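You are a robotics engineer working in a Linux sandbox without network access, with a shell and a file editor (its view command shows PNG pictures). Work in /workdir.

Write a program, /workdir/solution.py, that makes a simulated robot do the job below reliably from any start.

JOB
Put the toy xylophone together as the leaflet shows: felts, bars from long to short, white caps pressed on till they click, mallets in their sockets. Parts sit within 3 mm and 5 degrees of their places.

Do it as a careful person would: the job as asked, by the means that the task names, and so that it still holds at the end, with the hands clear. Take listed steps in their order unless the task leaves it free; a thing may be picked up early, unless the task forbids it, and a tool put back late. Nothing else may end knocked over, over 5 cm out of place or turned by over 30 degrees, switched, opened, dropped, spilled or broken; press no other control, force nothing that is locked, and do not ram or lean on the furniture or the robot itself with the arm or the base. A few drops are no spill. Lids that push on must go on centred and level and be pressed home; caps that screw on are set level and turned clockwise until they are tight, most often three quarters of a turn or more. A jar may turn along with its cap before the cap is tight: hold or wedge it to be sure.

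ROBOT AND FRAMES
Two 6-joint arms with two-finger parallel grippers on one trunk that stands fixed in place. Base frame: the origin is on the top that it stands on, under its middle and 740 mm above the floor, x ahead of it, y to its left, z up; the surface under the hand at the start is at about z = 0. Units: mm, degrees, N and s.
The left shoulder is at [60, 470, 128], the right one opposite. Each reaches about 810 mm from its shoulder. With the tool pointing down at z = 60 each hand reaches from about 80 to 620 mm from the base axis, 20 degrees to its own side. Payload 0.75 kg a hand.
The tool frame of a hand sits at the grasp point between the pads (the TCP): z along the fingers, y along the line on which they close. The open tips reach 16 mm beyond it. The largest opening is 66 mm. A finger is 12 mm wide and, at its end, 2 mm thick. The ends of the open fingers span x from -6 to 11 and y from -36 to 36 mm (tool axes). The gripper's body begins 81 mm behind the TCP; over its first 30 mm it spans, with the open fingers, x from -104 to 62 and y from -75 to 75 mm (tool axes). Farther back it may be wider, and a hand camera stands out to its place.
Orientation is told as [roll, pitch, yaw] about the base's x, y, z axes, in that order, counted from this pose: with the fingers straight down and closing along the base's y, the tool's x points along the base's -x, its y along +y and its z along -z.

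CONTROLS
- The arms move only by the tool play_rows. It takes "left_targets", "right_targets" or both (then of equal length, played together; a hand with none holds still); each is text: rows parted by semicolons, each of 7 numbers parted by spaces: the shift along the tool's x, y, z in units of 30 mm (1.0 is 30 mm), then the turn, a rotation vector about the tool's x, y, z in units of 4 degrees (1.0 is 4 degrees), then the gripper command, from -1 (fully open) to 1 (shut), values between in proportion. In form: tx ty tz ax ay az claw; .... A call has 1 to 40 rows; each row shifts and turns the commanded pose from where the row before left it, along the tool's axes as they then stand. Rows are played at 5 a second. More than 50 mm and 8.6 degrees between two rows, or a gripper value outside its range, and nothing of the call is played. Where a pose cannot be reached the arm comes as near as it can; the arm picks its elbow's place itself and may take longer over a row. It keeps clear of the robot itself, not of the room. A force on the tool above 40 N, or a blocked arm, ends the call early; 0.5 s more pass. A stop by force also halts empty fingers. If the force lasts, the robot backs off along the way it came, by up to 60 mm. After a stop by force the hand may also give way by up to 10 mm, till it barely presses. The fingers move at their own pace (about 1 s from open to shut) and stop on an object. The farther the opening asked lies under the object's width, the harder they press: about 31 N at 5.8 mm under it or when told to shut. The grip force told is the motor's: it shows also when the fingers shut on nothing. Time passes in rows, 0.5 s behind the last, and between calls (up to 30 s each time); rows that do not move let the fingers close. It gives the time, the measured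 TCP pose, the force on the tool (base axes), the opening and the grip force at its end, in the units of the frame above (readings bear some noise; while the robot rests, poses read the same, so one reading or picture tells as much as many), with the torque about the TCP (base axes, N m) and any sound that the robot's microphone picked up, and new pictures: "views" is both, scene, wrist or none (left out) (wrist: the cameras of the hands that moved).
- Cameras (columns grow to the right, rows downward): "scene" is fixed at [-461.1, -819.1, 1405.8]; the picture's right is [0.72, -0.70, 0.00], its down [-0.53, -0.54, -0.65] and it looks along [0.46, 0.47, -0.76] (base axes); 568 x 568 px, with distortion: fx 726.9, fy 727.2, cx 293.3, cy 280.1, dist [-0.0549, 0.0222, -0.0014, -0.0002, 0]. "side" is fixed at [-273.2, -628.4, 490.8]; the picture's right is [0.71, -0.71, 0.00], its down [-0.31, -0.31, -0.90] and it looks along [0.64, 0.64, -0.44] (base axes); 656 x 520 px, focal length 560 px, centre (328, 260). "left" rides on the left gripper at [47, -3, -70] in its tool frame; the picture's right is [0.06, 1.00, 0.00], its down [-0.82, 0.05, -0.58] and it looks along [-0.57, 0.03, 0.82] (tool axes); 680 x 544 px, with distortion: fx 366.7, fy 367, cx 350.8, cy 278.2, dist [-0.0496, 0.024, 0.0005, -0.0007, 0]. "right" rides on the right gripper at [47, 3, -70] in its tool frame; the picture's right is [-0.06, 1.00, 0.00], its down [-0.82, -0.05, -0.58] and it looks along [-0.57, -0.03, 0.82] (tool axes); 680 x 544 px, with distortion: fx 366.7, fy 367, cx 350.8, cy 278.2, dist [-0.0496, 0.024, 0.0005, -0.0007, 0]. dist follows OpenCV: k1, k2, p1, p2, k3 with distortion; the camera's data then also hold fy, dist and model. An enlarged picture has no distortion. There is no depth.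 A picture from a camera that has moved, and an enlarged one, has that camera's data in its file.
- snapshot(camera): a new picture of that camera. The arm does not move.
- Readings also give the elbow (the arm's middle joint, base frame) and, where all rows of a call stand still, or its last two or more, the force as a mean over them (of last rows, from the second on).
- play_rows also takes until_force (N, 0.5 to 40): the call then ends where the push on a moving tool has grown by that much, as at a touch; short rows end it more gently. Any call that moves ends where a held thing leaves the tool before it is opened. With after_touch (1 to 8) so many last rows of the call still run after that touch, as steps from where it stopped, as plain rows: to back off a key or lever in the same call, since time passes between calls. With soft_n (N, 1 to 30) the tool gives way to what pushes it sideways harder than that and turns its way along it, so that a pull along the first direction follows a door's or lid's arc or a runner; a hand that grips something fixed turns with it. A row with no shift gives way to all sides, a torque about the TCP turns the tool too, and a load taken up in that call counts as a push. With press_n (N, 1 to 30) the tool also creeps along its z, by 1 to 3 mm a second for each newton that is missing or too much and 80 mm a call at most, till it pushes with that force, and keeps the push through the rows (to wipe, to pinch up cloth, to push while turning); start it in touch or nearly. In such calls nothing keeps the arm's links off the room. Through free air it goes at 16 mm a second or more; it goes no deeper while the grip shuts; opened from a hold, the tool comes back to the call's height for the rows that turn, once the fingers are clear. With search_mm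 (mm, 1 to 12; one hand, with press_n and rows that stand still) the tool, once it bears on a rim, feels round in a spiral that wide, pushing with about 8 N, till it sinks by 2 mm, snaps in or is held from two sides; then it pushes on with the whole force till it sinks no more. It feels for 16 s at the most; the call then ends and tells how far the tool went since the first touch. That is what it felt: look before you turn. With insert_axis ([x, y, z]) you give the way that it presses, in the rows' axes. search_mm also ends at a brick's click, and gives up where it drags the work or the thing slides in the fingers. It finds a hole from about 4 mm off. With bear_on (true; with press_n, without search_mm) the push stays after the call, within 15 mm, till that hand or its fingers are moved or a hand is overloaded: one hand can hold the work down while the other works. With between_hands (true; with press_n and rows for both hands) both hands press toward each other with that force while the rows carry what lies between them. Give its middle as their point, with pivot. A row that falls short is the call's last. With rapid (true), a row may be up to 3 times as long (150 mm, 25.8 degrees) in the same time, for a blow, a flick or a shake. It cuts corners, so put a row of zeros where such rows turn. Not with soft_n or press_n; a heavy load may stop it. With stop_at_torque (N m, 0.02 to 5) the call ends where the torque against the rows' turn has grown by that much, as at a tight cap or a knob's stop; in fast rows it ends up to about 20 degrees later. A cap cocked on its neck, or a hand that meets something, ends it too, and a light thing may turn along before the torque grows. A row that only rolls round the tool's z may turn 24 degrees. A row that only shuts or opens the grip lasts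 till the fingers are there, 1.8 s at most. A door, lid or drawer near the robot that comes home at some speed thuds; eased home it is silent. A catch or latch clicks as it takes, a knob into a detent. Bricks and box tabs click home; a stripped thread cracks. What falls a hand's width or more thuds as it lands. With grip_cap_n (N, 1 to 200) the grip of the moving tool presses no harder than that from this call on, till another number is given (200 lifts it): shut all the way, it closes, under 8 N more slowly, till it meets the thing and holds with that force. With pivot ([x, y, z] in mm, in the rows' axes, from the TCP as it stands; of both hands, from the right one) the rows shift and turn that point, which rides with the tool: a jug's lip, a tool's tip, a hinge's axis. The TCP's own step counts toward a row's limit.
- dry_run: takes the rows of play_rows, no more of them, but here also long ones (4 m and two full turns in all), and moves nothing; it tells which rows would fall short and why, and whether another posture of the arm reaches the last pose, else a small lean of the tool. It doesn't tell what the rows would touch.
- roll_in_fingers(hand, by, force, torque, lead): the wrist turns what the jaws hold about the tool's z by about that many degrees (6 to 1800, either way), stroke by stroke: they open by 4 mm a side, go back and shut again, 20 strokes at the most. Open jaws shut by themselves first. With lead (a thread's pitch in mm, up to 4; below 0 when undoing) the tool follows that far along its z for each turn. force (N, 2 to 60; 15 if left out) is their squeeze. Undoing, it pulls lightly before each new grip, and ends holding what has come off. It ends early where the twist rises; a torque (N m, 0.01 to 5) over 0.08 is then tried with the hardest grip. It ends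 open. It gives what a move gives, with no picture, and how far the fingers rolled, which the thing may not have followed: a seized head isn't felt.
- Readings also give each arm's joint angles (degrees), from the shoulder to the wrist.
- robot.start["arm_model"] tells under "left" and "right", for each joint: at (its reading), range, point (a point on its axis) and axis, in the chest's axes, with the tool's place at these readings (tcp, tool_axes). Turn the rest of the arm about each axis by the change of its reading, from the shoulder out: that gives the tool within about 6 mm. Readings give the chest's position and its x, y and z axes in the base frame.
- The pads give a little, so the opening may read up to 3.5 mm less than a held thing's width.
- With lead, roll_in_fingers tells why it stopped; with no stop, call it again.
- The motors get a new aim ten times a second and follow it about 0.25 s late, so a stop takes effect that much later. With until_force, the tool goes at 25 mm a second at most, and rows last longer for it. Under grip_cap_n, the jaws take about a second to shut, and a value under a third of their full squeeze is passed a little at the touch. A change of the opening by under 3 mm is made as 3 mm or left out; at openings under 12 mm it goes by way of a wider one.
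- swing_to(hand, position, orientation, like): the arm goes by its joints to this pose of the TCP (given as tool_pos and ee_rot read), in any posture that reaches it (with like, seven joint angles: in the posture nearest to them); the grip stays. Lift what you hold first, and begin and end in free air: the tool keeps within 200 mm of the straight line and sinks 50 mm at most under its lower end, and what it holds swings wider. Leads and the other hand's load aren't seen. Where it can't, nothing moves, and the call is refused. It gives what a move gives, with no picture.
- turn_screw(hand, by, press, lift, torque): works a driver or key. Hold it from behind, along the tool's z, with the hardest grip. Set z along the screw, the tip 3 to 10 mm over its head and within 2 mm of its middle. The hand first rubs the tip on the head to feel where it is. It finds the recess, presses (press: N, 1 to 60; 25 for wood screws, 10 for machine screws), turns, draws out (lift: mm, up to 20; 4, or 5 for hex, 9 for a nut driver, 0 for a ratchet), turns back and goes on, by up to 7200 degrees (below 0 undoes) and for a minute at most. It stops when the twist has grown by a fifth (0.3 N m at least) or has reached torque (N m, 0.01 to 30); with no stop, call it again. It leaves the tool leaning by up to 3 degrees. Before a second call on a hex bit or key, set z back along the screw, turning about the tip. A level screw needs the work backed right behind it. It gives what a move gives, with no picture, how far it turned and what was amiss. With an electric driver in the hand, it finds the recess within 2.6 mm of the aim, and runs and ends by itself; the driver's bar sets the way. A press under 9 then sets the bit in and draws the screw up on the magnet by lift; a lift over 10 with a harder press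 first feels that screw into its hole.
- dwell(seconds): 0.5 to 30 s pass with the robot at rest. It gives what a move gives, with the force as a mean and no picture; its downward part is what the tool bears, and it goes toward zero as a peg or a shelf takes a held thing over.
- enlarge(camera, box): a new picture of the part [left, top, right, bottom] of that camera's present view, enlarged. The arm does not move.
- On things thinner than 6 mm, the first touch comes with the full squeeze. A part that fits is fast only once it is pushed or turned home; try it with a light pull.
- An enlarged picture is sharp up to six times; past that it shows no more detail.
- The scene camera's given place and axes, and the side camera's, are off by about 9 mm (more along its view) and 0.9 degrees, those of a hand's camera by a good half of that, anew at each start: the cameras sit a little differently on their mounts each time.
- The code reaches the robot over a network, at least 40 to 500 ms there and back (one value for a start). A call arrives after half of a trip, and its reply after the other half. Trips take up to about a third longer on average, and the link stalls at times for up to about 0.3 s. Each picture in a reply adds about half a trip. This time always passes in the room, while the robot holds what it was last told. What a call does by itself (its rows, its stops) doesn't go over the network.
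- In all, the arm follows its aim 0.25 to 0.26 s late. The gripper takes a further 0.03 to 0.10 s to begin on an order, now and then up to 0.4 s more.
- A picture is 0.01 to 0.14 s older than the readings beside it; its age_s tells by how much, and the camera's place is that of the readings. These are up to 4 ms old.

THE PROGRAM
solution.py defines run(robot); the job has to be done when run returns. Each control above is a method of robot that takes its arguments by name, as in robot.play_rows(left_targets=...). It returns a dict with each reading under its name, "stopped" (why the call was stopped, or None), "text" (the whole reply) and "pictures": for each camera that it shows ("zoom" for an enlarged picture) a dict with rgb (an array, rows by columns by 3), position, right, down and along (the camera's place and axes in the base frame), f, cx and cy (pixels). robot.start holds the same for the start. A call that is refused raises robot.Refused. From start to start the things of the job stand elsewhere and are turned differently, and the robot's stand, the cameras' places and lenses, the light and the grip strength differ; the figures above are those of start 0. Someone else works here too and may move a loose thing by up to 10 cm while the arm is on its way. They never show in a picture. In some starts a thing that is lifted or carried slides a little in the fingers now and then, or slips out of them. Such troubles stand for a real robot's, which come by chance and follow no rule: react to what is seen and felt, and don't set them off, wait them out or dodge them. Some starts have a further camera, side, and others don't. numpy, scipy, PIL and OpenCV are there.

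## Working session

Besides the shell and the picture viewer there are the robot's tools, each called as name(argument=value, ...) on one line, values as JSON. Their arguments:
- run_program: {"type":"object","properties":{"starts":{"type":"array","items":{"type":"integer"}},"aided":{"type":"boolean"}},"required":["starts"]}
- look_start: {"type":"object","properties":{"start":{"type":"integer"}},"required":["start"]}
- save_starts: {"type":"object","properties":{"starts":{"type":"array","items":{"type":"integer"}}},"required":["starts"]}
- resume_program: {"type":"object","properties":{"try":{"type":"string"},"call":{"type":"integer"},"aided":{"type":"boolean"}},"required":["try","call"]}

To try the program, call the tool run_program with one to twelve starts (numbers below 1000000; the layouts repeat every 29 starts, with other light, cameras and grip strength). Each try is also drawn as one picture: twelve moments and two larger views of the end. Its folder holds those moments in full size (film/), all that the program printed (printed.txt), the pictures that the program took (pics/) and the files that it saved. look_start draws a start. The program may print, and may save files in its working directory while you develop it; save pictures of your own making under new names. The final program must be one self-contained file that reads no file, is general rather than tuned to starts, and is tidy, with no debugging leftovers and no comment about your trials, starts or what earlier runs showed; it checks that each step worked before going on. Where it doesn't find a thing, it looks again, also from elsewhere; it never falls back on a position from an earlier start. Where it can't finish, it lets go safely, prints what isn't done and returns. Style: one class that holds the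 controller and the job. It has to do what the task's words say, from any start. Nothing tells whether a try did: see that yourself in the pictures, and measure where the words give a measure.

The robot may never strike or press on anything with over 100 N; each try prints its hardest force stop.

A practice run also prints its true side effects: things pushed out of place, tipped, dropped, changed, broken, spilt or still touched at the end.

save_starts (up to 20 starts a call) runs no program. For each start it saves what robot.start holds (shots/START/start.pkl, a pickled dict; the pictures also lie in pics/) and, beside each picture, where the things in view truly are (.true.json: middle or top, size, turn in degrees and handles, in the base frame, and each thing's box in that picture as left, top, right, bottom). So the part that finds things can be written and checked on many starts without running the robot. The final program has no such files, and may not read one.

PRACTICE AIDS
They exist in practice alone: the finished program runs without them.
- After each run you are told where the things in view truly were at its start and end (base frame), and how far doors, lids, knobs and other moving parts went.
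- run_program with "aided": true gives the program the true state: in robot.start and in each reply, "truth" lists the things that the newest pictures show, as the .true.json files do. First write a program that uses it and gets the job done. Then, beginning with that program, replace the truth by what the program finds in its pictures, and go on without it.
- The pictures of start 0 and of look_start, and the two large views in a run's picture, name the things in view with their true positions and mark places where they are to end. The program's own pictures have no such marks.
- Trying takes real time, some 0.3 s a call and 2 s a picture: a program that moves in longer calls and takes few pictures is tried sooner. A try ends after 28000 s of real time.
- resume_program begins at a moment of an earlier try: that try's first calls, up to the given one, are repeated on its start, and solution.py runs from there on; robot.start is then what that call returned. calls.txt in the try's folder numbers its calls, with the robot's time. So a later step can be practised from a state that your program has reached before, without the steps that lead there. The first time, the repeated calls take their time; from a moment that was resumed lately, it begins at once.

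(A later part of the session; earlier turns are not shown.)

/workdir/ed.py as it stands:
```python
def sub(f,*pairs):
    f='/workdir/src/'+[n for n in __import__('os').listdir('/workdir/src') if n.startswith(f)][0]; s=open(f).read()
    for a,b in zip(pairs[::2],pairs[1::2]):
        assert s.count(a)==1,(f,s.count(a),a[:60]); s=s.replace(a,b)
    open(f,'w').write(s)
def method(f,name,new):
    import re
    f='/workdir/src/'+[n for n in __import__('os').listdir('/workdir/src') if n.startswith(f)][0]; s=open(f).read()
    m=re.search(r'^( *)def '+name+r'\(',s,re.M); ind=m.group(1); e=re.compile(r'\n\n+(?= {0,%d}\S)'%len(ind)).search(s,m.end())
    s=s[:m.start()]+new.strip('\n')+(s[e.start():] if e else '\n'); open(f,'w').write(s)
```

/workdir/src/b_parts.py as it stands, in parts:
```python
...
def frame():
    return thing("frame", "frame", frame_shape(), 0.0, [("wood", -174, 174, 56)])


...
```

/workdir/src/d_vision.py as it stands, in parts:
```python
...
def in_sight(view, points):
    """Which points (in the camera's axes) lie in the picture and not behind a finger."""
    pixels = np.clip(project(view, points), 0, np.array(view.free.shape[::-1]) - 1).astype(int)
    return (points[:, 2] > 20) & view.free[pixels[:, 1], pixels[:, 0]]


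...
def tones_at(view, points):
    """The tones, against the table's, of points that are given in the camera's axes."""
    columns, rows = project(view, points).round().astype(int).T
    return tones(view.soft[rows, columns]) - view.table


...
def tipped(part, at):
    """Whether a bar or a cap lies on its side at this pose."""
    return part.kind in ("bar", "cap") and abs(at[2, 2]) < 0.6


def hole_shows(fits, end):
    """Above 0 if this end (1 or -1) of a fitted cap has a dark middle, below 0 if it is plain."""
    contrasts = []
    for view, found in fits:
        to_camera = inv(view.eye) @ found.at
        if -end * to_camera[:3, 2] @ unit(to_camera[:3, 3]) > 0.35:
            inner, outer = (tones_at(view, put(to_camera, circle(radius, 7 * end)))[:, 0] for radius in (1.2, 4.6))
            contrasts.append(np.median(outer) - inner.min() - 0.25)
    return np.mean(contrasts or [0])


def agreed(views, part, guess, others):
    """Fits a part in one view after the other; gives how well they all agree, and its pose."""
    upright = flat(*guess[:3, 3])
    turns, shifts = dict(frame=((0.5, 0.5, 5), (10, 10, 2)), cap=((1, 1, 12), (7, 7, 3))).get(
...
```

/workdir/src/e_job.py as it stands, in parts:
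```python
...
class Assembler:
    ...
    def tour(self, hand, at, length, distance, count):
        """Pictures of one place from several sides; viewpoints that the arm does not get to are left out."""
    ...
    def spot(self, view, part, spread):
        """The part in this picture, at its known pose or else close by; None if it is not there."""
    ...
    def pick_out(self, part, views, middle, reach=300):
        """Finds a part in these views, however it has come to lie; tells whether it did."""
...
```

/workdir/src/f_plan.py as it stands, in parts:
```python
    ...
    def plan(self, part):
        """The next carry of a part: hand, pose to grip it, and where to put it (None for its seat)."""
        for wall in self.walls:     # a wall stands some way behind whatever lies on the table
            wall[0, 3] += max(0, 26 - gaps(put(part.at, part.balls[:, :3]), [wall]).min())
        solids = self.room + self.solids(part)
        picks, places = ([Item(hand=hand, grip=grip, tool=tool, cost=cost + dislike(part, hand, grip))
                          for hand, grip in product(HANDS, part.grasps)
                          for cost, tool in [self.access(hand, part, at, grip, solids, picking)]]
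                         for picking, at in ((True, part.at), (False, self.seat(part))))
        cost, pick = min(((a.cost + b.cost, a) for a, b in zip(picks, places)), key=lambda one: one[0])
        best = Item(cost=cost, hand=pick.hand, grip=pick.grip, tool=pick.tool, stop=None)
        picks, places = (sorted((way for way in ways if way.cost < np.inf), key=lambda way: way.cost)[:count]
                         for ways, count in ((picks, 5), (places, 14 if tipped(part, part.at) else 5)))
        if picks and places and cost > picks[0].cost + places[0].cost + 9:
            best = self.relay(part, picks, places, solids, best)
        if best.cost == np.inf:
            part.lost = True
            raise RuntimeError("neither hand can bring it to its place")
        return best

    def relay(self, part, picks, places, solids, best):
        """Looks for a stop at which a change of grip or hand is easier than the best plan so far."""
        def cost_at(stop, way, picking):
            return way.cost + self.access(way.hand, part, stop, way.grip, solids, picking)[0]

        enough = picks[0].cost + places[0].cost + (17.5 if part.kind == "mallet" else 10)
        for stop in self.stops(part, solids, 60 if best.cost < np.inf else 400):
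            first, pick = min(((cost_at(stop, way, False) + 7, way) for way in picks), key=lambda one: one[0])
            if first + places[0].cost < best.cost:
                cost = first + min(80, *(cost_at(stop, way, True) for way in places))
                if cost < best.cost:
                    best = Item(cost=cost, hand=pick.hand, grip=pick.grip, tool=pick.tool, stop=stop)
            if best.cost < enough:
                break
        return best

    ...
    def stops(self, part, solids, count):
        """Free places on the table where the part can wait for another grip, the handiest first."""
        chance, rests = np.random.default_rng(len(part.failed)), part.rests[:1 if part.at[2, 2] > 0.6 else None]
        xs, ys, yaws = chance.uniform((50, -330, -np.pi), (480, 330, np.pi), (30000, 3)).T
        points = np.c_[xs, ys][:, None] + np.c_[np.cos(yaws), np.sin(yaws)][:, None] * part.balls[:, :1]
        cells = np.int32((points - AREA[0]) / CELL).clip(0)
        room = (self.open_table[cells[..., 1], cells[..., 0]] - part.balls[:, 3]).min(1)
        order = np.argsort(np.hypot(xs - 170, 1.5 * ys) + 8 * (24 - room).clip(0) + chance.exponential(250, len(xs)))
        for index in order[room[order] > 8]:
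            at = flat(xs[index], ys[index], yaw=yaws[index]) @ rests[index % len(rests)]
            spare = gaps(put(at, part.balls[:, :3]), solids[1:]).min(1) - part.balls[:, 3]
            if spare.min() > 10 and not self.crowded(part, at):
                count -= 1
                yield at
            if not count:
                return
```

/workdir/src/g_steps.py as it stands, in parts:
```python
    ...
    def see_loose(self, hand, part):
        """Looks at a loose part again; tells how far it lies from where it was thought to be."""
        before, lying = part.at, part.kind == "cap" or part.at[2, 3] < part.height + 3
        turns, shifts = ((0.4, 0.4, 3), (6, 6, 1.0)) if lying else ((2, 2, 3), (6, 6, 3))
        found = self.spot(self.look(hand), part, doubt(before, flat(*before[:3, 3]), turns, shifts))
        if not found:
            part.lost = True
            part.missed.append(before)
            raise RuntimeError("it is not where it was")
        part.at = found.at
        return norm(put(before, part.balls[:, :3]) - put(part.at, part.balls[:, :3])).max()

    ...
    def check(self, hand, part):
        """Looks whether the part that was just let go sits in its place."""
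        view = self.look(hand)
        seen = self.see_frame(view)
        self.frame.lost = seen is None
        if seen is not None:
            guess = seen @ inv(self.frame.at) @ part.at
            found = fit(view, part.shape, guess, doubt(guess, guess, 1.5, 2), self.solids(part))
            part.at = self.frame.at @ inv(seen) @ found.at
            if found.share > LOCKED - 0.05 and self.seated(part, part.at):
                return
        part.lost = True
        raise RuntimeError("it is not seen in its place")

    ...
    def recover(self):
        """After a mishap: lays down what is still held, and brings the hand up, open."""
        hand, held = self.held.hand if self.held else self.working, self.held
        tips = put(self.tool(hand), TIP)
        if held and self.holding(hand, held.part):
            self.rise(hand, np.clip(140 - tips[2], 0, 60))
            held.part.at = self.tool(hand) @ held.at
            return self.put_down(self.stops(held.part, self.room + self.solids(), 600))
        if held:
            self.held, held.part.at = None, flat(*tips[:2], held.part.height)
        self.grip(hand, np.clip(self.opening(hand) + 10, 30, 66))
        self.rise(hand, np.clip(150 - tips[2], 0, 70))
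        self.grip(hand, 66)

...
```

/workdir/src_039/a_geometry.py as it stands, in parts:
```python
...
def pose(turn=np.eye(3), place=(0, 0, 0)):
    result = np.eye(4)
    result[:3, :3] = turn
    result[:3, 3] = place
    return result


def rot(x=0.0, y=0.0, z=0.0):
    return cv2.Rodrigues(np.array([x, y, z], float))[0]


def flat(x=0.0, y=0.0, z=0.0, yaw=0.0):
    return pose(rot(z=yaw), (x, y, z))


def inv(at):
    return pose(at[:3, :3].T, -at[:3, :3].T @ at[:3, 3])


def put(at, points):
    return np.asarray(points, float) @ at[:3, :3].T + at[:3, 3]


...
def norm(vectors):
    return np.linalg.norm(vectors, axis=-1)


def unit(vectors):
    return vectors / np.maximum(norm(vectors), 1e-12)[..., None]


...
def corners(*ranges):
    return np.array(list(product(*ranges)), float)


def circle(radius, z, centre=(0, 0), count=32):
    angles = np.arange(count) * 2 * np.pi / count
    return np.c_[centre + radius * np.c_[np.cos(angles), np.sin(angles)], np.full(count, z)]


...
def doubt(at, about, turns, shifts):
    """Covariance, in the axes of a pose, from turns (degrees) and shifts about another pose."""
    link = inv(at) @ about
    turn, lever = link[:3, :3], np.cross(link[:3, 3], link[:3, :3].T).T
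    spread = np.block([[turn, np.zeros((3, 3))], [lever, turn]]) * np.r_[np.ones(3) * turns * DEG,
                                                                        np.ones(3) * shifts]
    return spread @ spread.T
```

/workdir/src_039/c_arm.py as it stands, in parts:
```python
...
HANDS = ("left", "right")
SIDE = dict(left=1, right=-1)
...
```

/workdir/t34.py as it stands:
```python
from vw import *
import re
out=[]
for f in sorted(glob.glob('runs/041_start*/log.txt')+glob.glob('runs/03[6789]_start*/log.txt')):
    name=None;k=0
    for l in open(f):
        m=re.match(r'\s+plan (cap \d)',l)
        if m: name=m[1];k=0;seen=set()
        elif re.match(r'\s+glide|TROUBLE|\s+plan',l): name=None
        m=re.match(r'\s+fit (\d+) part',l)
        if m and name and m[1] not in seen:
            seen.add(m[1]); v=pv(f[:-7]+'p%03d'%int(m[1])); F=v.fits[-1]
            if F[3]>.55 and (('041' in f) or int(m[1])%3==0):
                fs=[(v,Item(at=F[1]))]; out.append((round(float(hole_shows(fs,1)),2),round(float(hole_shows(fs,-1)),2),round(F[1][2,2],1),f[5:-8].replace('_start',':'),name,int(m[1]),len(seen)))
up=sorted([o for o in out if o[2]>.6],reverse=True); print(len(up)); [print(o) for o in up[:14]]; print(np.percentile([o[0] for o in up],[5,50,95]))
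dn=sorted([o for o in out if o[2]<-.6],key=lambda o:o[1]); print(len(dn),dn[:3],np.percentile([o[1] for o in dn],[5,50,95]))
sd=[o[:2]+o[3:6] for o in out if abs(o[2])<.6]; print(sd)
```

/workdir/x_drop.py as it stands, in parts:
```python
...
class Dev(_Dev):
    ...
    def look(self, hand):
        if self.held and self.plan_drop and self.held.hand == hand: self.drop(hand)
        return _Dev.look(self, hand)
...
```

View /workdir/v/m.png

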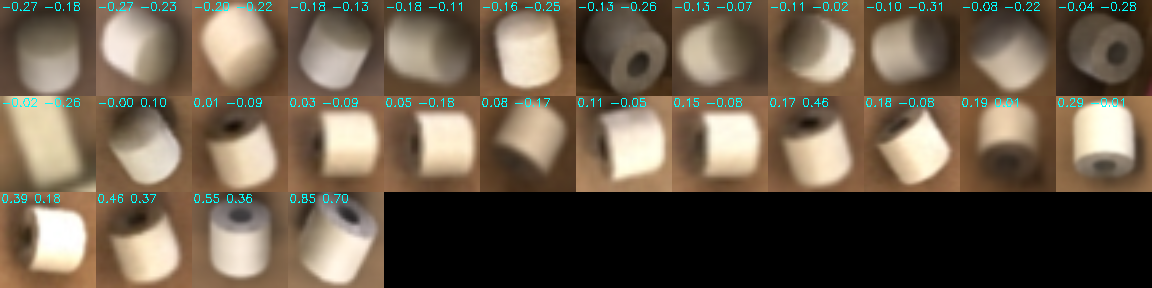

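```bash
cd /workdir && python - <<'E'
from ed import *
method('d_','hole_shows','''
def hole_shows(fits, end):
    """Above 0 if this end (1 or -1) of a fitted cap is darker in its middle than to both sides of it."""
    contrasts = []
    spots = circle(1, 7 * end, count=6)[:, None] + np.r_[circle(4.2, 0, count=16), np.zeros((1, 3))]
    for view, found in fits:
        to_camera = inv(view.eye) @ found.at
        local = put(to_camera, spots.reshape(-1, 3))
        if -end * to_camera[:3, 2] @ unit(to_camera[:3, 3]) > 0.35 and in_sight(view, local).all():
            shades = tones_at(view, local)[:, 0].reshape(len(spots), -1)
            sides = np.percentile(np.minimum(shades[:, :8], shades[:, 8:16]), 65, axis=1)
            contrasts.append((sides - shades[:, 16]).max() - 0.04)
    return np.mean(contrasts or [0])
''')
method('e_','search','''
    def free_hands(self, y):
        """The hands that hold nothing, the one on this side of the table first."""
        hands = [hand for hand in HANDS if not self.held or self.held.hand != hand]
        return sorted(hands, key=lambda hand: -SIDE[hand] * y)

    def search(self, part):
        """Looks for a lost part from all sides around its last place, then ever farther from there."""
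        last = (self.frame.at if part.at is None else part.at)[:2, 3]
        regions = sorted(corners((130, 380, 620), (-380, -130, 130, 420)), key=lambda xy: norm(xy - last))
        for index, middle in enumerate([last] + regions):
            for hand in self.free_hands(middle[1]):
                views = self.tour(hand, flat(*middle), 30, 230, 3 if index else 4)
                if views and self.pick_out(part, views, middle) and part.kind == "cap":
                    self.confirm(part)
                if not part.lost:
                    return
                if views and index:
                    break
        raise RuntimeError(f"the {part.name} is nowhere to be seen")

    def confirm(self, part):
        """Looks closely at a cap that was picked out from afar: whether it is one, and which way up."""
        for hand in self.free_hands(part.at[1, 3]):
            views = self.tour(hand, flat(*part.at[:3, 3] - (0, 0, 32)), 0, 150, 5)
            if views:
                part.lost = not self.pick_out(part, views, part.at[:2, 3], 40)
                return
''')
sub('f_','''        picks, places = (sorted((way for way in ways if way.cost < np.inf), key=lambda way: way.cost)[:count]
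                         for ways, count in ((picks, 5), (places, 14 if tipped(part, part.at) else 5)))''',
'''        picks, places = (sorted((way for way in ways if way.cost < np.inf), key=lambda way: way.cost)[:count]
                         for ways, count in ((picks, 5), (places, 14 if overturned(part) else 5)))''',
'''part.rests[:1 if part.at[2, 2] > 0.6 else None]''','''part.rests if overturned(part) else part.rests[:1]''',
'''        """Looks for a stop at which a change of grip or hand is easier than the best plan so far."""
''','''        """Looks for a stop at which a change of grip or hand is easier than the best plan so far.

        As a last resort it takes one from which a further stop is needed.
        """
''')
sub('d_','''def hole_shows(''','''def overturned(part):
    return part.kind == "cap" and part.at[2, 2] < 0.6


def hole_shows(''')
sub('g_','''        part.at = found.at
        return norm(''','''        if part.kind == "cap" and hole_shows([(view, found)], 1) > 0.1:
            part.at = found.at @ pose(rot(y=np.pi))
            return np.inf
        part.at = found.at
        return norm(''',
'''        found = self.spot(self.look(hand), part, doubt(before''','''        view = self.look(hand)
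        found = self.spot(view, part, doubt(before''',
'np.clip(140 - tips[2], 0, 60))','np.clip(220 - tips[2], 0, 70))')
E
awk 'length>118' src/[a-h]_*.py; python t34.py | sed 's/np.float64//g' | cut -c1-700 | sed -n '1,9p;16,18p'; grep -E "TROUBLE (cap 6|cap 7|mallet 1).*injected" runs/041_start{99,133,87}/log.txt
```

```text
246
(2.32, 0.0, (1.0), '041:103', 'cap 4', 129, 1)
(2.0, 0.0, (1.0), '041:103', 'cap 4', 130, 2)
(0.6, 0.0, (1.0), '041:87', 'cap 7', 217, 1)
(0.51, 0.0, (1.0), '041:87', 'cap 7', 228, 2)
(-0.0, 0.0, (1.0), '041:99', 'cap 8', 234, 1)
(-0.0, 0.0, (1.0), '041:131', 'cap 8', 171, 2)
(0.0, 0.0, (1.0), '041:103', 'cap 8', 39, 2)
(-0.0, 0.0, (1.0), '039:130', 'cap 8', 36, 2)
[-0.09 -0.05 -0.01]
159 [(0.0, 0.44, (-1.0), '041:87', 'cap 7', 227, 1), (0.0, 0.82, (-1.0), '041:103', 'cap 4', 146, 1), (0.0, 0.87, (-1.0), '041:103', 'cap 4', 150, 2)] [0.9  1.14 1.58]
[(-0.21, 0.0, '041:131', 'cap 7', 165), (-0.13, 0.0, '041:131', 'cap 7', 166), (0.19, 0.0, '041:133', 'cap 7', 127), (0.0, 0.0, '041:133', 'cap 7', 128), (0.0, 0.0, '041:137', 'cap 8', 177), (0.76, 0.0, '041:137', 'cap 8', 197), (0.0, 0.0, '041:87', 'cap 6', 120), (0.0, 0.0, '041:87', 'cap 6', 121), (-0.18, 0.0, '041:87', 'cap 6', 123), (-0.05, 0.0, '041:87', 'cap 6', 124), (0.0, 0.0, '041:99', 'cap 1', 115), (0.0, 0.0, '041:99', 'cap 1', 116), (-0.33, 0.0, '041:99', 'cap 1', 118), (-0.17, 0.0, '041:99', 'cap 1', 119), (-0.28, 0.0, '041:99', 'cap 4', 142), (-0.21, 0.0, '041:99', 'cap 4', 143), (0.0, 0.0, '041:99', 'cap 8', 245), (0.0, 0.0, '041:99', 'cap 8', 246), (-0.15, 0.0, '041:99', 'cap
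runs/041_start99/log.txt:TROUBLE cap 6 call 1272 pic 151 injected drop
runs/041_start99/log.txt:TROUBLE mallet 1 call 2327 pic 253 injected drop
runs/041_start133/log.txt:TROUBLE cap 7 call 128 pic 36 injected drop
runs/041_start133/log.txt:TROUBLE cap 6 call 892 pic 116 injected drop
runs/041_start87/log.txt:TROUBLE cap 6 call 895 pic 110 injected drop
runs/041_start87/log.txt:TROUBLE cap 7 call 1041 pic 128 injected drop
runs/041_start87/log.txt:TROUBLE mallet 1 call 1736 pic 283 injected drop
```

```bash
cd /workdir && wc -l src/*.py && cat build.sh && cat x_rec.py && ls runs | tail -12
```

```text
  166 src/a_geometry.py
  122 src/b_parts.py
  134 src/c_arm.py
  308 src/d_vision.py
  103 src/dev.py
  383 src/e_job.py
  148 src/f_plan.py
  318 src/g_steps.py
    4 src/h_run.py
 1686 total
#!/bin/bash
# build.sh [STOP [RESUME [extra.py]]]   |   build.sh final
cd /workdir
if [ "$1" = final ]; then cat src/[a-h]_*.py > solution.py
else (cat src/[a-h]_*.py; echo; echo "STOP=${1:-99}; RESUME='$2'"; cat src/dev.py $3) > solution.py; fi
python -m py_compile solution.py

_Dev = Dev
class Dev(_Dev):
    def survey(self):
        _Dev.survey(self); self.chance = np.random.default_rng(1); self.plan_drop = None
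        for p in self.parts: p.missed = []
        self.recover()
039_start130
039_start131
039_start133
039_start135
039_start137
040_start129
041_start103
041_start131
041_start133
041_start137
041_start87
041_start99
```

```bash
cd /workdir && cat src/h_run.py
```

```text
def run(robot):
    Assembler(robot).work()
```

```bash
cd /workdir && cat src/a_geometry.py src/b_parts.py src/c_arm.py
```

```text
"""Puts the toy xylophone together: felts, bars from long to short, caps, mallets.

The hand cameras survey the table and calibrate both arms on the frame. Every part is then
looked at closely, gripped, measured in the hand against the frame, lowered onto its place
and checked there. Lengths are in mm, angles in radians, poses are 4 x 4 matrices.
"""
import heapq
from contextlib import suppress
from functools import lru_cache
from itertools import product, takewhile
from types import SimpleNamespace as Item

import cv2
import numpy as np
from scipy.optimize import least_squares
from scipy.spatial import ConvexHull
from scipy.spatial.transform import Rotation

DEG = np.pi / 180


# ---------------------------------------------------------------- poses

def pose(turn=np.eye(3), place=(0, 0, 0)):
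    result = np.eye(4)
    result[:3, :3] = turn
    result[:3, 3] = place
    return result


def rot(x=0.0, y=0.0, z=0.0):
    return cv2.Rodrigues(np.array([x, y, z], float))[0]


def flat(x=0.0, y=0.0, z=0.0, yaw=0.0):
    return pose(rot(z=yaw), (x, y, z))


def inv(at):
    return pose(at[:3, :3].T, -at[:3, :3].T @ at[:3, 3])


def put(at, points):
    return np.asarray(points, float) @ at[:3, :3].T + at[:3, 3]


def twist(step):
    return pose(rot(*step[:3]), step[3:])


def untwist(at):
    return np.r_[Rotation.from_matrix(at[:3, :3]).as_rotvec(), at[:3, 3]]


def shifted(at, x=0.0, y=0.0, z=0.0):
    return pose(at[:3, :3], at[:3, 3] + (x, y, z))


def heading(at):
    return np.arctan2(at[1, 0], at[0, 0])


def norm(vectors):
    return np.linalg.norm(vectors, axis=-1)


def unit(vectors):
    return vectors / np.maximum(norm(vectors), 1e-12)[..., None]


# ---------------------------------------------------------------- shapes

def solid(points):
    """The faces [normal, offset] of the points' convex hull; inside, all of them give < 0."""
    return np.unique(ConvexHull(points).equations.round(6) + 0.0, axis=0)


def placed(at, faces):
    normals = faces[:, :3] @ at[:3, :3].T
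    return np.c_[normals, faces[:, 3] - normals @ at[:3, 3]]


def corners(*ranges):
    return np.array(list(product(*ranges)), float)


def circle(radius, z, centre=(0, 0), count=32):
    angles = np.arange(count) * 2 * np.pi / count
    return np.c_[centre + radius * np.c_[np.cos(angles), np.sin(angles)], np.full(count, z)]


def rim(points, weight=1.0):
    """A closed line of sharp edges, as a shape."""
    edges = np.c_[points, np.roll(points, -1, 0), np.full(len(points), weight)]
    return Item(edges=edges, rounds=[], solids=[])


def joined(*shapes):
    """A shape has sharp edges [from, to, weight], round bodies and convex solids."""
    return Item(edges=np.concatenate([shape.edges for shape in shapes]),
                rounds=[body for shape in shapes for body in shape.rounds],
                solids=[body for shape in shapes for body in shape.solids])


def moved(at, shape, weight=1.0):
    edges = shape.edges
    return Item(edges=np.c_[put(at, edges[:, :3]), put(at, edges[:, 3:6]), edges[:, 6] * weight],
                rounds=[(put(at, points), own * weight) for points, own in shape.rounds],
                solids=[placed(at, faces) for faces in shape.solids])


def prism(outline, bottom, top, weights=(0.5, 1.0)):
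    low, high = (np.c_[outline, np.full(len(outline), z)] for z in (bottom, top))
    shape = joined(rim(low, weights[0]), rim(high, weights[1]))
    shape.solids = [solid(np.r_[low, high])]
    return shape


def block(length, width, height, weights=(0.5, 1.0)):
    outline = np.array([(-1, -1), (1, -1), (1, 1), (-1, 1)]) * (length / 2, width / 2)
    return prism(outline, -height / 2, height / 2, weights)


def lathe(profile, centre=(0, 0)):
    """A convex body turned about z from its profile of (z, radius)."""
    fine = np.concatenate([circle(radius, z, centre) for z, radius in profile])
    core = [circle(radius, z, centre, 8) for z, radius in (profile[0], profile[-1])]
    return Item(edges=np.zeros((0, 7)), rounds=[(fine, 1.0)], solids=[solid(np.concatenate(core))])


def pierced(length, width, height, holes, radius):
    rims = [rim(circle(radius, height / 2, (x, 0)), 2.0) for x in holes]
    return joined(block(length, width, height), *rims)


def stacked(solids):
    return np.concatenate(solids), np.cumsum([0] + [len(faces) for faces in solids[:-1]])


def gaps(points, solids):
    """How far at least each point is from each solid."""
    faces, firsts = stacked(solids)
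    return np.maximum.reduceat(points @ faces[:, :3].T + faces[:, 3], firsts, axis=1)


def hidden(eye, points, solids):
    """Which of the points a solid hides from the eye."""
    if not solids or not len(points):
        return np.zeros(len(points), bool)
    if len(points) > 8000:
        return np.concatenate([hidden(eye, some, solids) for some in np.array_split(points, len(points) // 4000)])
    faces, firsts = stacked(solids)
    slope = (points - eye) @ faces[:, :3].T
    cut = -(0.15 + faces[:, 3] + faces[:, :3] @ eye) / np.where(abs(slope) < 1e-9, 1e-9, slope)
    enter = np.maximum.reduceat(np.where(slope < 0, cut, 0), firsts, axis=1)
    leave = np.minimum.reduceat(np.where(slope >= 0, cut, 1), firsts, axis=1)
    return (np.maximum(enter, 0) < np.minimum(leave, 1)).any(1)


def doubt(at, about, turns, shifts):
    """Covariance, in the axes of a pose, from turns (degrees) and shifts about another pose."""
    link = inv(at) @ about
    turn, lever = link[:3, :3], np.cross(link[:3, 3], link[:3, :3].T).T
    spread = np.block([[turn, np.zeros((3, 3))], [lever, turn]]) * np.r_[np.ones(3) * turns * DEG,
                                                                        np.ones(3) * shifts]
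    return spread @ spread.T


# ---------------------------------------------------------------- the kit

# The frame's x runs from the wide end to the sockets; the caps go on the taller row of pins.
PINS = np.array([[(38 * i - 147, side * (48 - 2.15 * i)) for i in range(8)] for side in (-1, 1)])
PIN_TOPS = (55.0, 49.0)
SOCKETS = ((159, -24), (159, 24))
PLATE_TOP, RAIL_TOP, SOCKET_TOP = 12.3, 29.8, 44.5
BARS = dict(red=170.0, orange=160.4, yellow=151.4, green=147.1,
            teal=138.9, blue=131.1, purple=123.8, pink=120.2)

# The tool's axes when it points down, and the middle of the finger tips in them.
DOWN = np.diag([-1.0, 1, -1])
TIP = np.array([3.3, 0, 16.5])

# Colours as logarithms against the table top: brightness, red over green, green over blue.
COLOURS = dict(table=(0, 0, 0), wood=(0.3, 0.02, 0.19), white=(0.72, -0.19, -0.19), dark=(-1, -0.22, -0.25),
               felt=(-0.24, -0.55, 0.04), red=(-0.18, 0.82, -0.14), orange=(0.05, 0.43, 0.58),
               yellow=(0.2, -0.03, 1.05), green=(0.06, -0.65, 0.24), teal=(0.06, -1.0, -0.26),
               blue=(0.1, -0.4, -0.75), purple=(0.08, 0.18, -0.85), pink=(0.43, 0.34, -0.52))


def rail(row):
    """The middle of a row of pins, on the table, with x along the row."""
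    run = PINS[row, -1] - PINS[row, 0]
    return flat(*PINS[row].mean(0), yaw=np.arctan2(run[1], run[0]))


def frame_shape():
    bends = [circle(10, 0, (x, side * y))[:, :2] for x, y in ((-164, 55.2), (164, 36.4)) for side in (-1, 1)]
    outline = np.concatenate(bends)
    pieces = [prism(outline[ConvexHull(outline).vertices], 0, PLATE_TOP)]
    for row, top in enumerate(PIN_TOPS):
        beam = block(299.4, 18, RAIL_TOP - PLATE_TOP, (0, 0.6))
        pieces.append(moved(shifted(rail(row), z=(RAIL_TOP + PLATE_TOP) / 2), beam))
        pin = joined(lathe([(RAIL_TOP, 2.5), (top - 3, 2.5), (top, 1.3)]), rim(circle(1.3, top), 3.0))
        pieces += [moved(flat(*place), pin) for place in PINS[row]]
    for place in SOCKETS:
        pieces += [lathe([(PLATE_TOP, 11), (SOCKET_TOP, 11)], place),
                   rim(circle(11, SOCKET_TOP, place), 0.5), rim(circle(5.6, SOCKET_TOP, place), 2.0)]
    return joined(*pieces)


def thing(name, kind, shape, height, patches, **more):
    """Patches [colour, from, to, half width] tell how it looks from above, lying along x."""
    return Item(name=name, kind=kind, shape=shape, height=height, patches=patches,
                at=None, level=9.0, lost=True, stuck=False, done=False, failed=[], missed=[], **more)


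def frame():
    return thing("frame", "frame", frame_shape(), 0.0, [("wood", -174, 174, 56)])


def leaflet():
    """It stands on its lower edge, along x, and leans back toward y."""
    sheet = moved(pose(rot(x=60 * DEG), (0, -4, 2)) @ flat(y=148.5), block(420, 297, 0.5))
    return thing("leaflet", "leaflet", sheet, 0.0, [("white", -210, 210, 6)])


def grasp(along, depth, lean):
    """The tool in a part's axes, closing along y, with the finger tips at [along, 0, depth]."""
    return pose(rot(y=lean * DEG) @ DOWN, (along, 0, depth)) @ pose(place=-TIP)


def dislike(part, hand, grip):
    """What speaks against a grip: it is off the middle, aslant on a cap, or like one that has failed."""
    alike = sum(hand == way.hand and norm(grip[:3, 2] - way.grip[:3, 2]) < 0.2 for way in part.failed)
    aside = put(grip, TIP)[0] / (90 if part.kind == "felt" else 30)
    aslant = np.arctan2(norm(grip[:2, 2]), -grip[2, 2]) * (part.kind == "cap")
    return aside ** 2 + 2.7 * aslant ** 2 + 1.5 * alike


def spine(low, high, radius):
    """Balls [x, y, z, radius] that cover a long part."""
    return np.array([(x, 0, 0, radius) for x in np.linspace(low, high, int((high - low) / 12) + 2)])


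# A part has a seat in the frame's axes, meets its pins or socket an entry's height above that,
# looks the same after any of its turns, and can be put down in any of its rests.

def felt(row):
    shape = pierced(292, 16, 5, (np.arange(8) - 3.5) * norm(PINS[0, 1] - PINS[0, 0]), 3.65)
    return thing(f"felt {row + 1}", "felt", shape, 12.5, [("felt", -146, 146, 8)], width=16,
                 seat=shifted(rail(row), z=RAIL_TOP + 2.5), entry=PIN_TOPS[row] - RAIL_TOP, lead=(0, 0, 0),
                 turns=[flat(), flat(yaw=np.pi)], rests=[flat(z=2.5)], balls=spine(-140, 140, 8),
                 grasps=[grasp(along, -1.2 + abs(lean) / 13, lean) for along in range(-60, 61, 30)
                         for lean in (-35, -25, -12, 0, 12, 25, 35)])


def bar(index):
    colour, length = list(BARS.items())[index]
    return thing(f"{colour} bar", "bar", pierced(length, 24, 10, PINS[:, index, 1], 3.5), 5.0,
                 [(colour, -length / 2, length / 2, 12)], width=24,
                 seat=flat(PINS[0, index, 0], 0, RAIL_TOP + 10, np.pi / 2), entry=PIN_TOPS[0] - RAIL_TOP - 5,
                 lead=(0, 0, 0), turns=[flat(), flat(yaw=np.pi)], rests=[flat(z=5)],
                 balls=spine(8 - length / 2, length / 2 - 8, 12),
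                 grasps=[grasp(along, -1.2 + abs(lean) / 16, lean) for along in (-6, -36, 24)
                         for lean in range(-50, 51, 10)] + [grasp(along, 0, 0) for along in (-54, -20, 10, 44)])


def cap(index):
    shape = lathe([(-7, 6.87), (5.5, 6.87), (6.55, 6.4), (7, 5.4)])
    return thing(f"cap {index + 1}", "cap", shape, 7.0, [("white", -7, 7, 7)], width=14,
                 seat=flat(*PINS[0, index], 53), entry=PIN_TOPS[0] - 46, lead=(0, 0, -7),
                 turns=[flat(yaw=yaw * DEG) for yaw in range(0, 360, 15)],
                 rests=[pose(rot(y=tilt * DEG), (0, 0, 7)) for tilt in (0, 90, 180)],
                 balls=np.array([(0, 0, 0, 10.0)]),
                 grasps=[grasp(0, -0.5, lean) for lean in (*range(-60, 61, 15), -90, 90, -135, 135, -150, 150, 180)]
                 + [pose(rot(x=roll * DEG)) @ grasp(0, 0, 0) for roll in (-90, 90)])


def mallet(index):
    """It lies along x, with the head toward +x and its origin 57 mm from the shaft's end."""
    shaft = lathe([(-57, 4.3), (-56, 5), (40, 5), (73, 5)])
    head = lathe([(73, 8.5), (77, 11), (91, 11), (95, 8.5)])
    return thing(f"mallet {index + 1}", "mallet", moved(pose(rot(y=90 * DEG)), joined(shaft, head)), 15.0,
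                 [("wood", -57, 73, 5), ("red", 73, 95, 11)], width=10,
                 seat=pose(rot(y=-90 * DEG), (*SOCKETS[index], 70)), entry=SOCKET_TOP - 13,
                 lead=(-57, 0, 0), turns=[pose(rot(x=roll * DEG)) for roll in range(0, 360, 15)],
                 rests=[pose(rot(y=-2.6 * DEG), (0, 0, 7.6))], balls=np.r_[spine(-53, 70, 6), [(84, 0, 0, 14)]],
                 grasps=[flat(yaw=np.pi) @ grasp(0, -3.5, -lean) for lean in (12, 20, 28)])


# ---------------------------------------------------------------- arms

HANDS = ("left", "right")
SIDE = dict(left=1, right=-1)
UPPER_ARM, FOREARM, WRIST = np.array([59.55, 0, 300]), 300.0, 199.8
FLANGE = np.array([[0, 0, 1.0], [0, 1, 0], [-1, 0, 0]])
LOWEST = np.array([-174, -103, 3, -174, -104, -174]) * DEG
HIGHEST = np.array([174, 69, 177, 174, 125, 174]) * DEG
# Sections of a finger: z, from x, to x, from y, to y (y counted from the pad).
FINGER = ((16.5, -2, 8.5, 0, 2), (-25, -18, 17, 3, 17), (-45, -28, 26.5, 5, 25), (-60, -26, 26, 3, 28))


def shoulder(hand):
    return np.array([60.0, 470 * SIDE[hand], 128])


def mirror(hand):
    """Signs between the robot's joint readings and right-handed angles."""
    return np.array([-SIDE[hand], 1, 1, -SIDE[hand], 1, -SIDE[hand]])


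def links(hand, q):
    """The tool's pose, the elbow and the wrist at these joint angles."""
    upper = rot(z=q[0]) @ rot(y=q[1])
    lower = upper @ rot(y=q[2] - np.pi / 2)
    elbow = shoulder(hand) + upper @ UPPER_ARM
    wrist = elbow + FOREARM * lower[:, 0]
    last = lower @ rot(x=q[3]) @ rot(y=q[4]) @ rot(x=q[5])
    return pose(last @ FLANGE, wrist + WRIST * last[:, 0]), elbow, wrist


def forward(hand, q):
    return links(hand, q)[0]


def backward(hand, tool):
    """Joint angles for a pose of the tool, with the elbow up; None if it is too far."""
    x, y, z = tool[:3, 3] - WRIST * tool[:3, 2] - shoulder(hand)
    out, span, upper = np.hypot(x, y), np.sqrt(x * x + y * y + z * z), norm(UPPER_ARM)
    bend = (upper ** 2 + span ** 2 - FOREARM ** 2) / (2 * upper * span)
    if abs(bend) > 1:
        return None
    rise = np.arctan2(z, out) + np.arccos(bend)
    slope = np.arctan2(z - upper * np.sin(rise), out - upper * np.cos(rise))
    waist, lift = np.arctan2(y, x), np.arctan2(UPPER_ARM[2], UPPER_ARM[0]) - rise
    rest = (rot(z=waist) @ rot(y=-slope)).T @ tool[:3, :3] @ FLANGE.T
    return np.array([waist, lift, np.pi / 2 - slope - lift, np.arctan2(rest[1, 0], -rest[2, 0]),
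                     np.arccos(np.clip(rest[0, 0], -1, 1)), np.arctan2(rest[0, 1], rest[0, 2])])


def leeway(q):
    """How many degrees a posture keeps from the nearest joint limit."""
    return -1.0 if q is None else min((q - LOWEST).min(), (HIGHEST - q).min()) / DEG


def unfolded(q):
    """Whether a posture is well within the joints' ranges, with the hand out before the shoulder."""
    return leeway(q) > 8 and q[1] > -45 * DEG and q[4] > 0.2


def finger_corners(opening, side, grow=0.0):
    return np.concatenate([corners((x0 - grow, x1 + grow), side * (opening / 2 + np.array([y0 - grow, y1 + grow])),
                                   (z + grow,)) for z, x0, x1, y0, y1 in FINGER])


@lru_cache
def hand_balls(opening):
    """Balls [x, y, z, radius] that cover the hand, in the tool's axes."""
    sections, balls = np.array(FINGER)[::-1], []
    for z in (16.5, 11, 4, -4, -14, -25, -36, -47, -60):
        x0, x1, y0, y1 = (np.interp(z, sections[:, 0], column) for column in sections[:, 1:].T)
        balls += [(x, side * (opening / 2 + y), z, min(2, (16.5 - z) / 12))
                  for x in (x0, (x0 + x1) / 2, x1) for y in (y0, y1) for side in (-1, 1)]
    balls += [(x, y, -84, 15) for x in (-16, 13) for y in np.linspace(-64, 64, 7)]
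    balls += [(0, 0, -125, 50), (0, 0, -160, 50), (52, 0, -80, 19), (-85, 15, -113, 36), (-85, -15, -113, 36)]
    return np.array(balls)


def arm_balls(hand, q, carried):
    """Balls that cover the arm, and those that it carries, in the base frame."""
    tool, elbow, wrist = links(hand, q)
    corner = shoulder(hand) + rot(z=q[0]) @ rot(y=q[1]) @ (0, 0, UPPER_ARM[2])
    arm = np.r_[np.linspace(wrist, elbow, 7), np.linspace(corner, (corner + shoulder(hand)) / 2, 3)]
    return np.r_[put(tool, carried[:, :3]), arm], np.r_[carried[:, 3], np.full(len(arm), 48.0)]


def clearance(hand, q, carried, solids):
    points, radii = arm_balls(hand, q, carried)
    return (gaps(points, solids) - radii[:, None]).min(0)


def shortest_way(nodes, roomy):
    """The shortest chain of postures from the first to the second along which all are roomy."""
    queue, reached = [(0.0, 0.0, [0, 0])], set()
    while queue:
        _, length, way = heapq.heappop(queue)
        first, last = nodes[way[-2]], nodes[way[-1]]
        steps = int(norm((last - first) * (600, 600, 450, 250, 250, 150)) / 14) + 2
        if way[-1] in reached or not all(map(roomy, np.linspace(first, last, steps))):
            continue
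        if way[-1] == 1:
            return [nodes[index] for index in way[2:]]
        reached.add(way[-1])
        for index in set(range(len(nodes))) - reached:
            further = length + norm(nodes[index] - last) + 0.1
            heapq.heappush(queue, (further + norm(nodes[1] - nodes[index]), further, way + [index]))
    return None


def trailing(hand, q, change):
    """How far the command must lead each joint to bring it to q by this change."""
    reach = norm(forward(hand, q)[:2, 3] - shoulder(hand)[:2])
    rising = np.array([0.15, -0.1 - max(0, reach - 480) / 250, 0.05, 0.15, 0.2, 0.2])
    falling = np.array([-0.15, -0.004 * reach, -0.75, -0.15, -0.3, -0.2])
    return (falling + (rising - falling) * np.clip(0.5 + change / (0.2 * DEG), 0, 1)) * DEG


def column(place, *sections):
    return solid(np.concatenate([circle(radius, height, place, 12) for radius, height in sections]))


def own_body():
    """Those parts of the robot that stand still."""
    pole = solid(np.r_[circle(34, 60, (0, 0), 8), circle(34, 700, (-220, 0), 8)])
    feet = [column(shoulder(hand)[:2], (62, 0), (62, 165)) for hand in HANDS]
    return [column((0, 0), (56, 0), (56, 100)), pole] + feet


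def bounds():
    """The table top, and the room round the shoulders that the robot keeps its hands out of."""
    skirts = [column(shoulder(hand)[:2], (106, 0), (110, 35), (116, 72), (62, 140)) for hand in HANDS]
    return [np.array([[0, 0, 1.0, 0]])] + skirts
```

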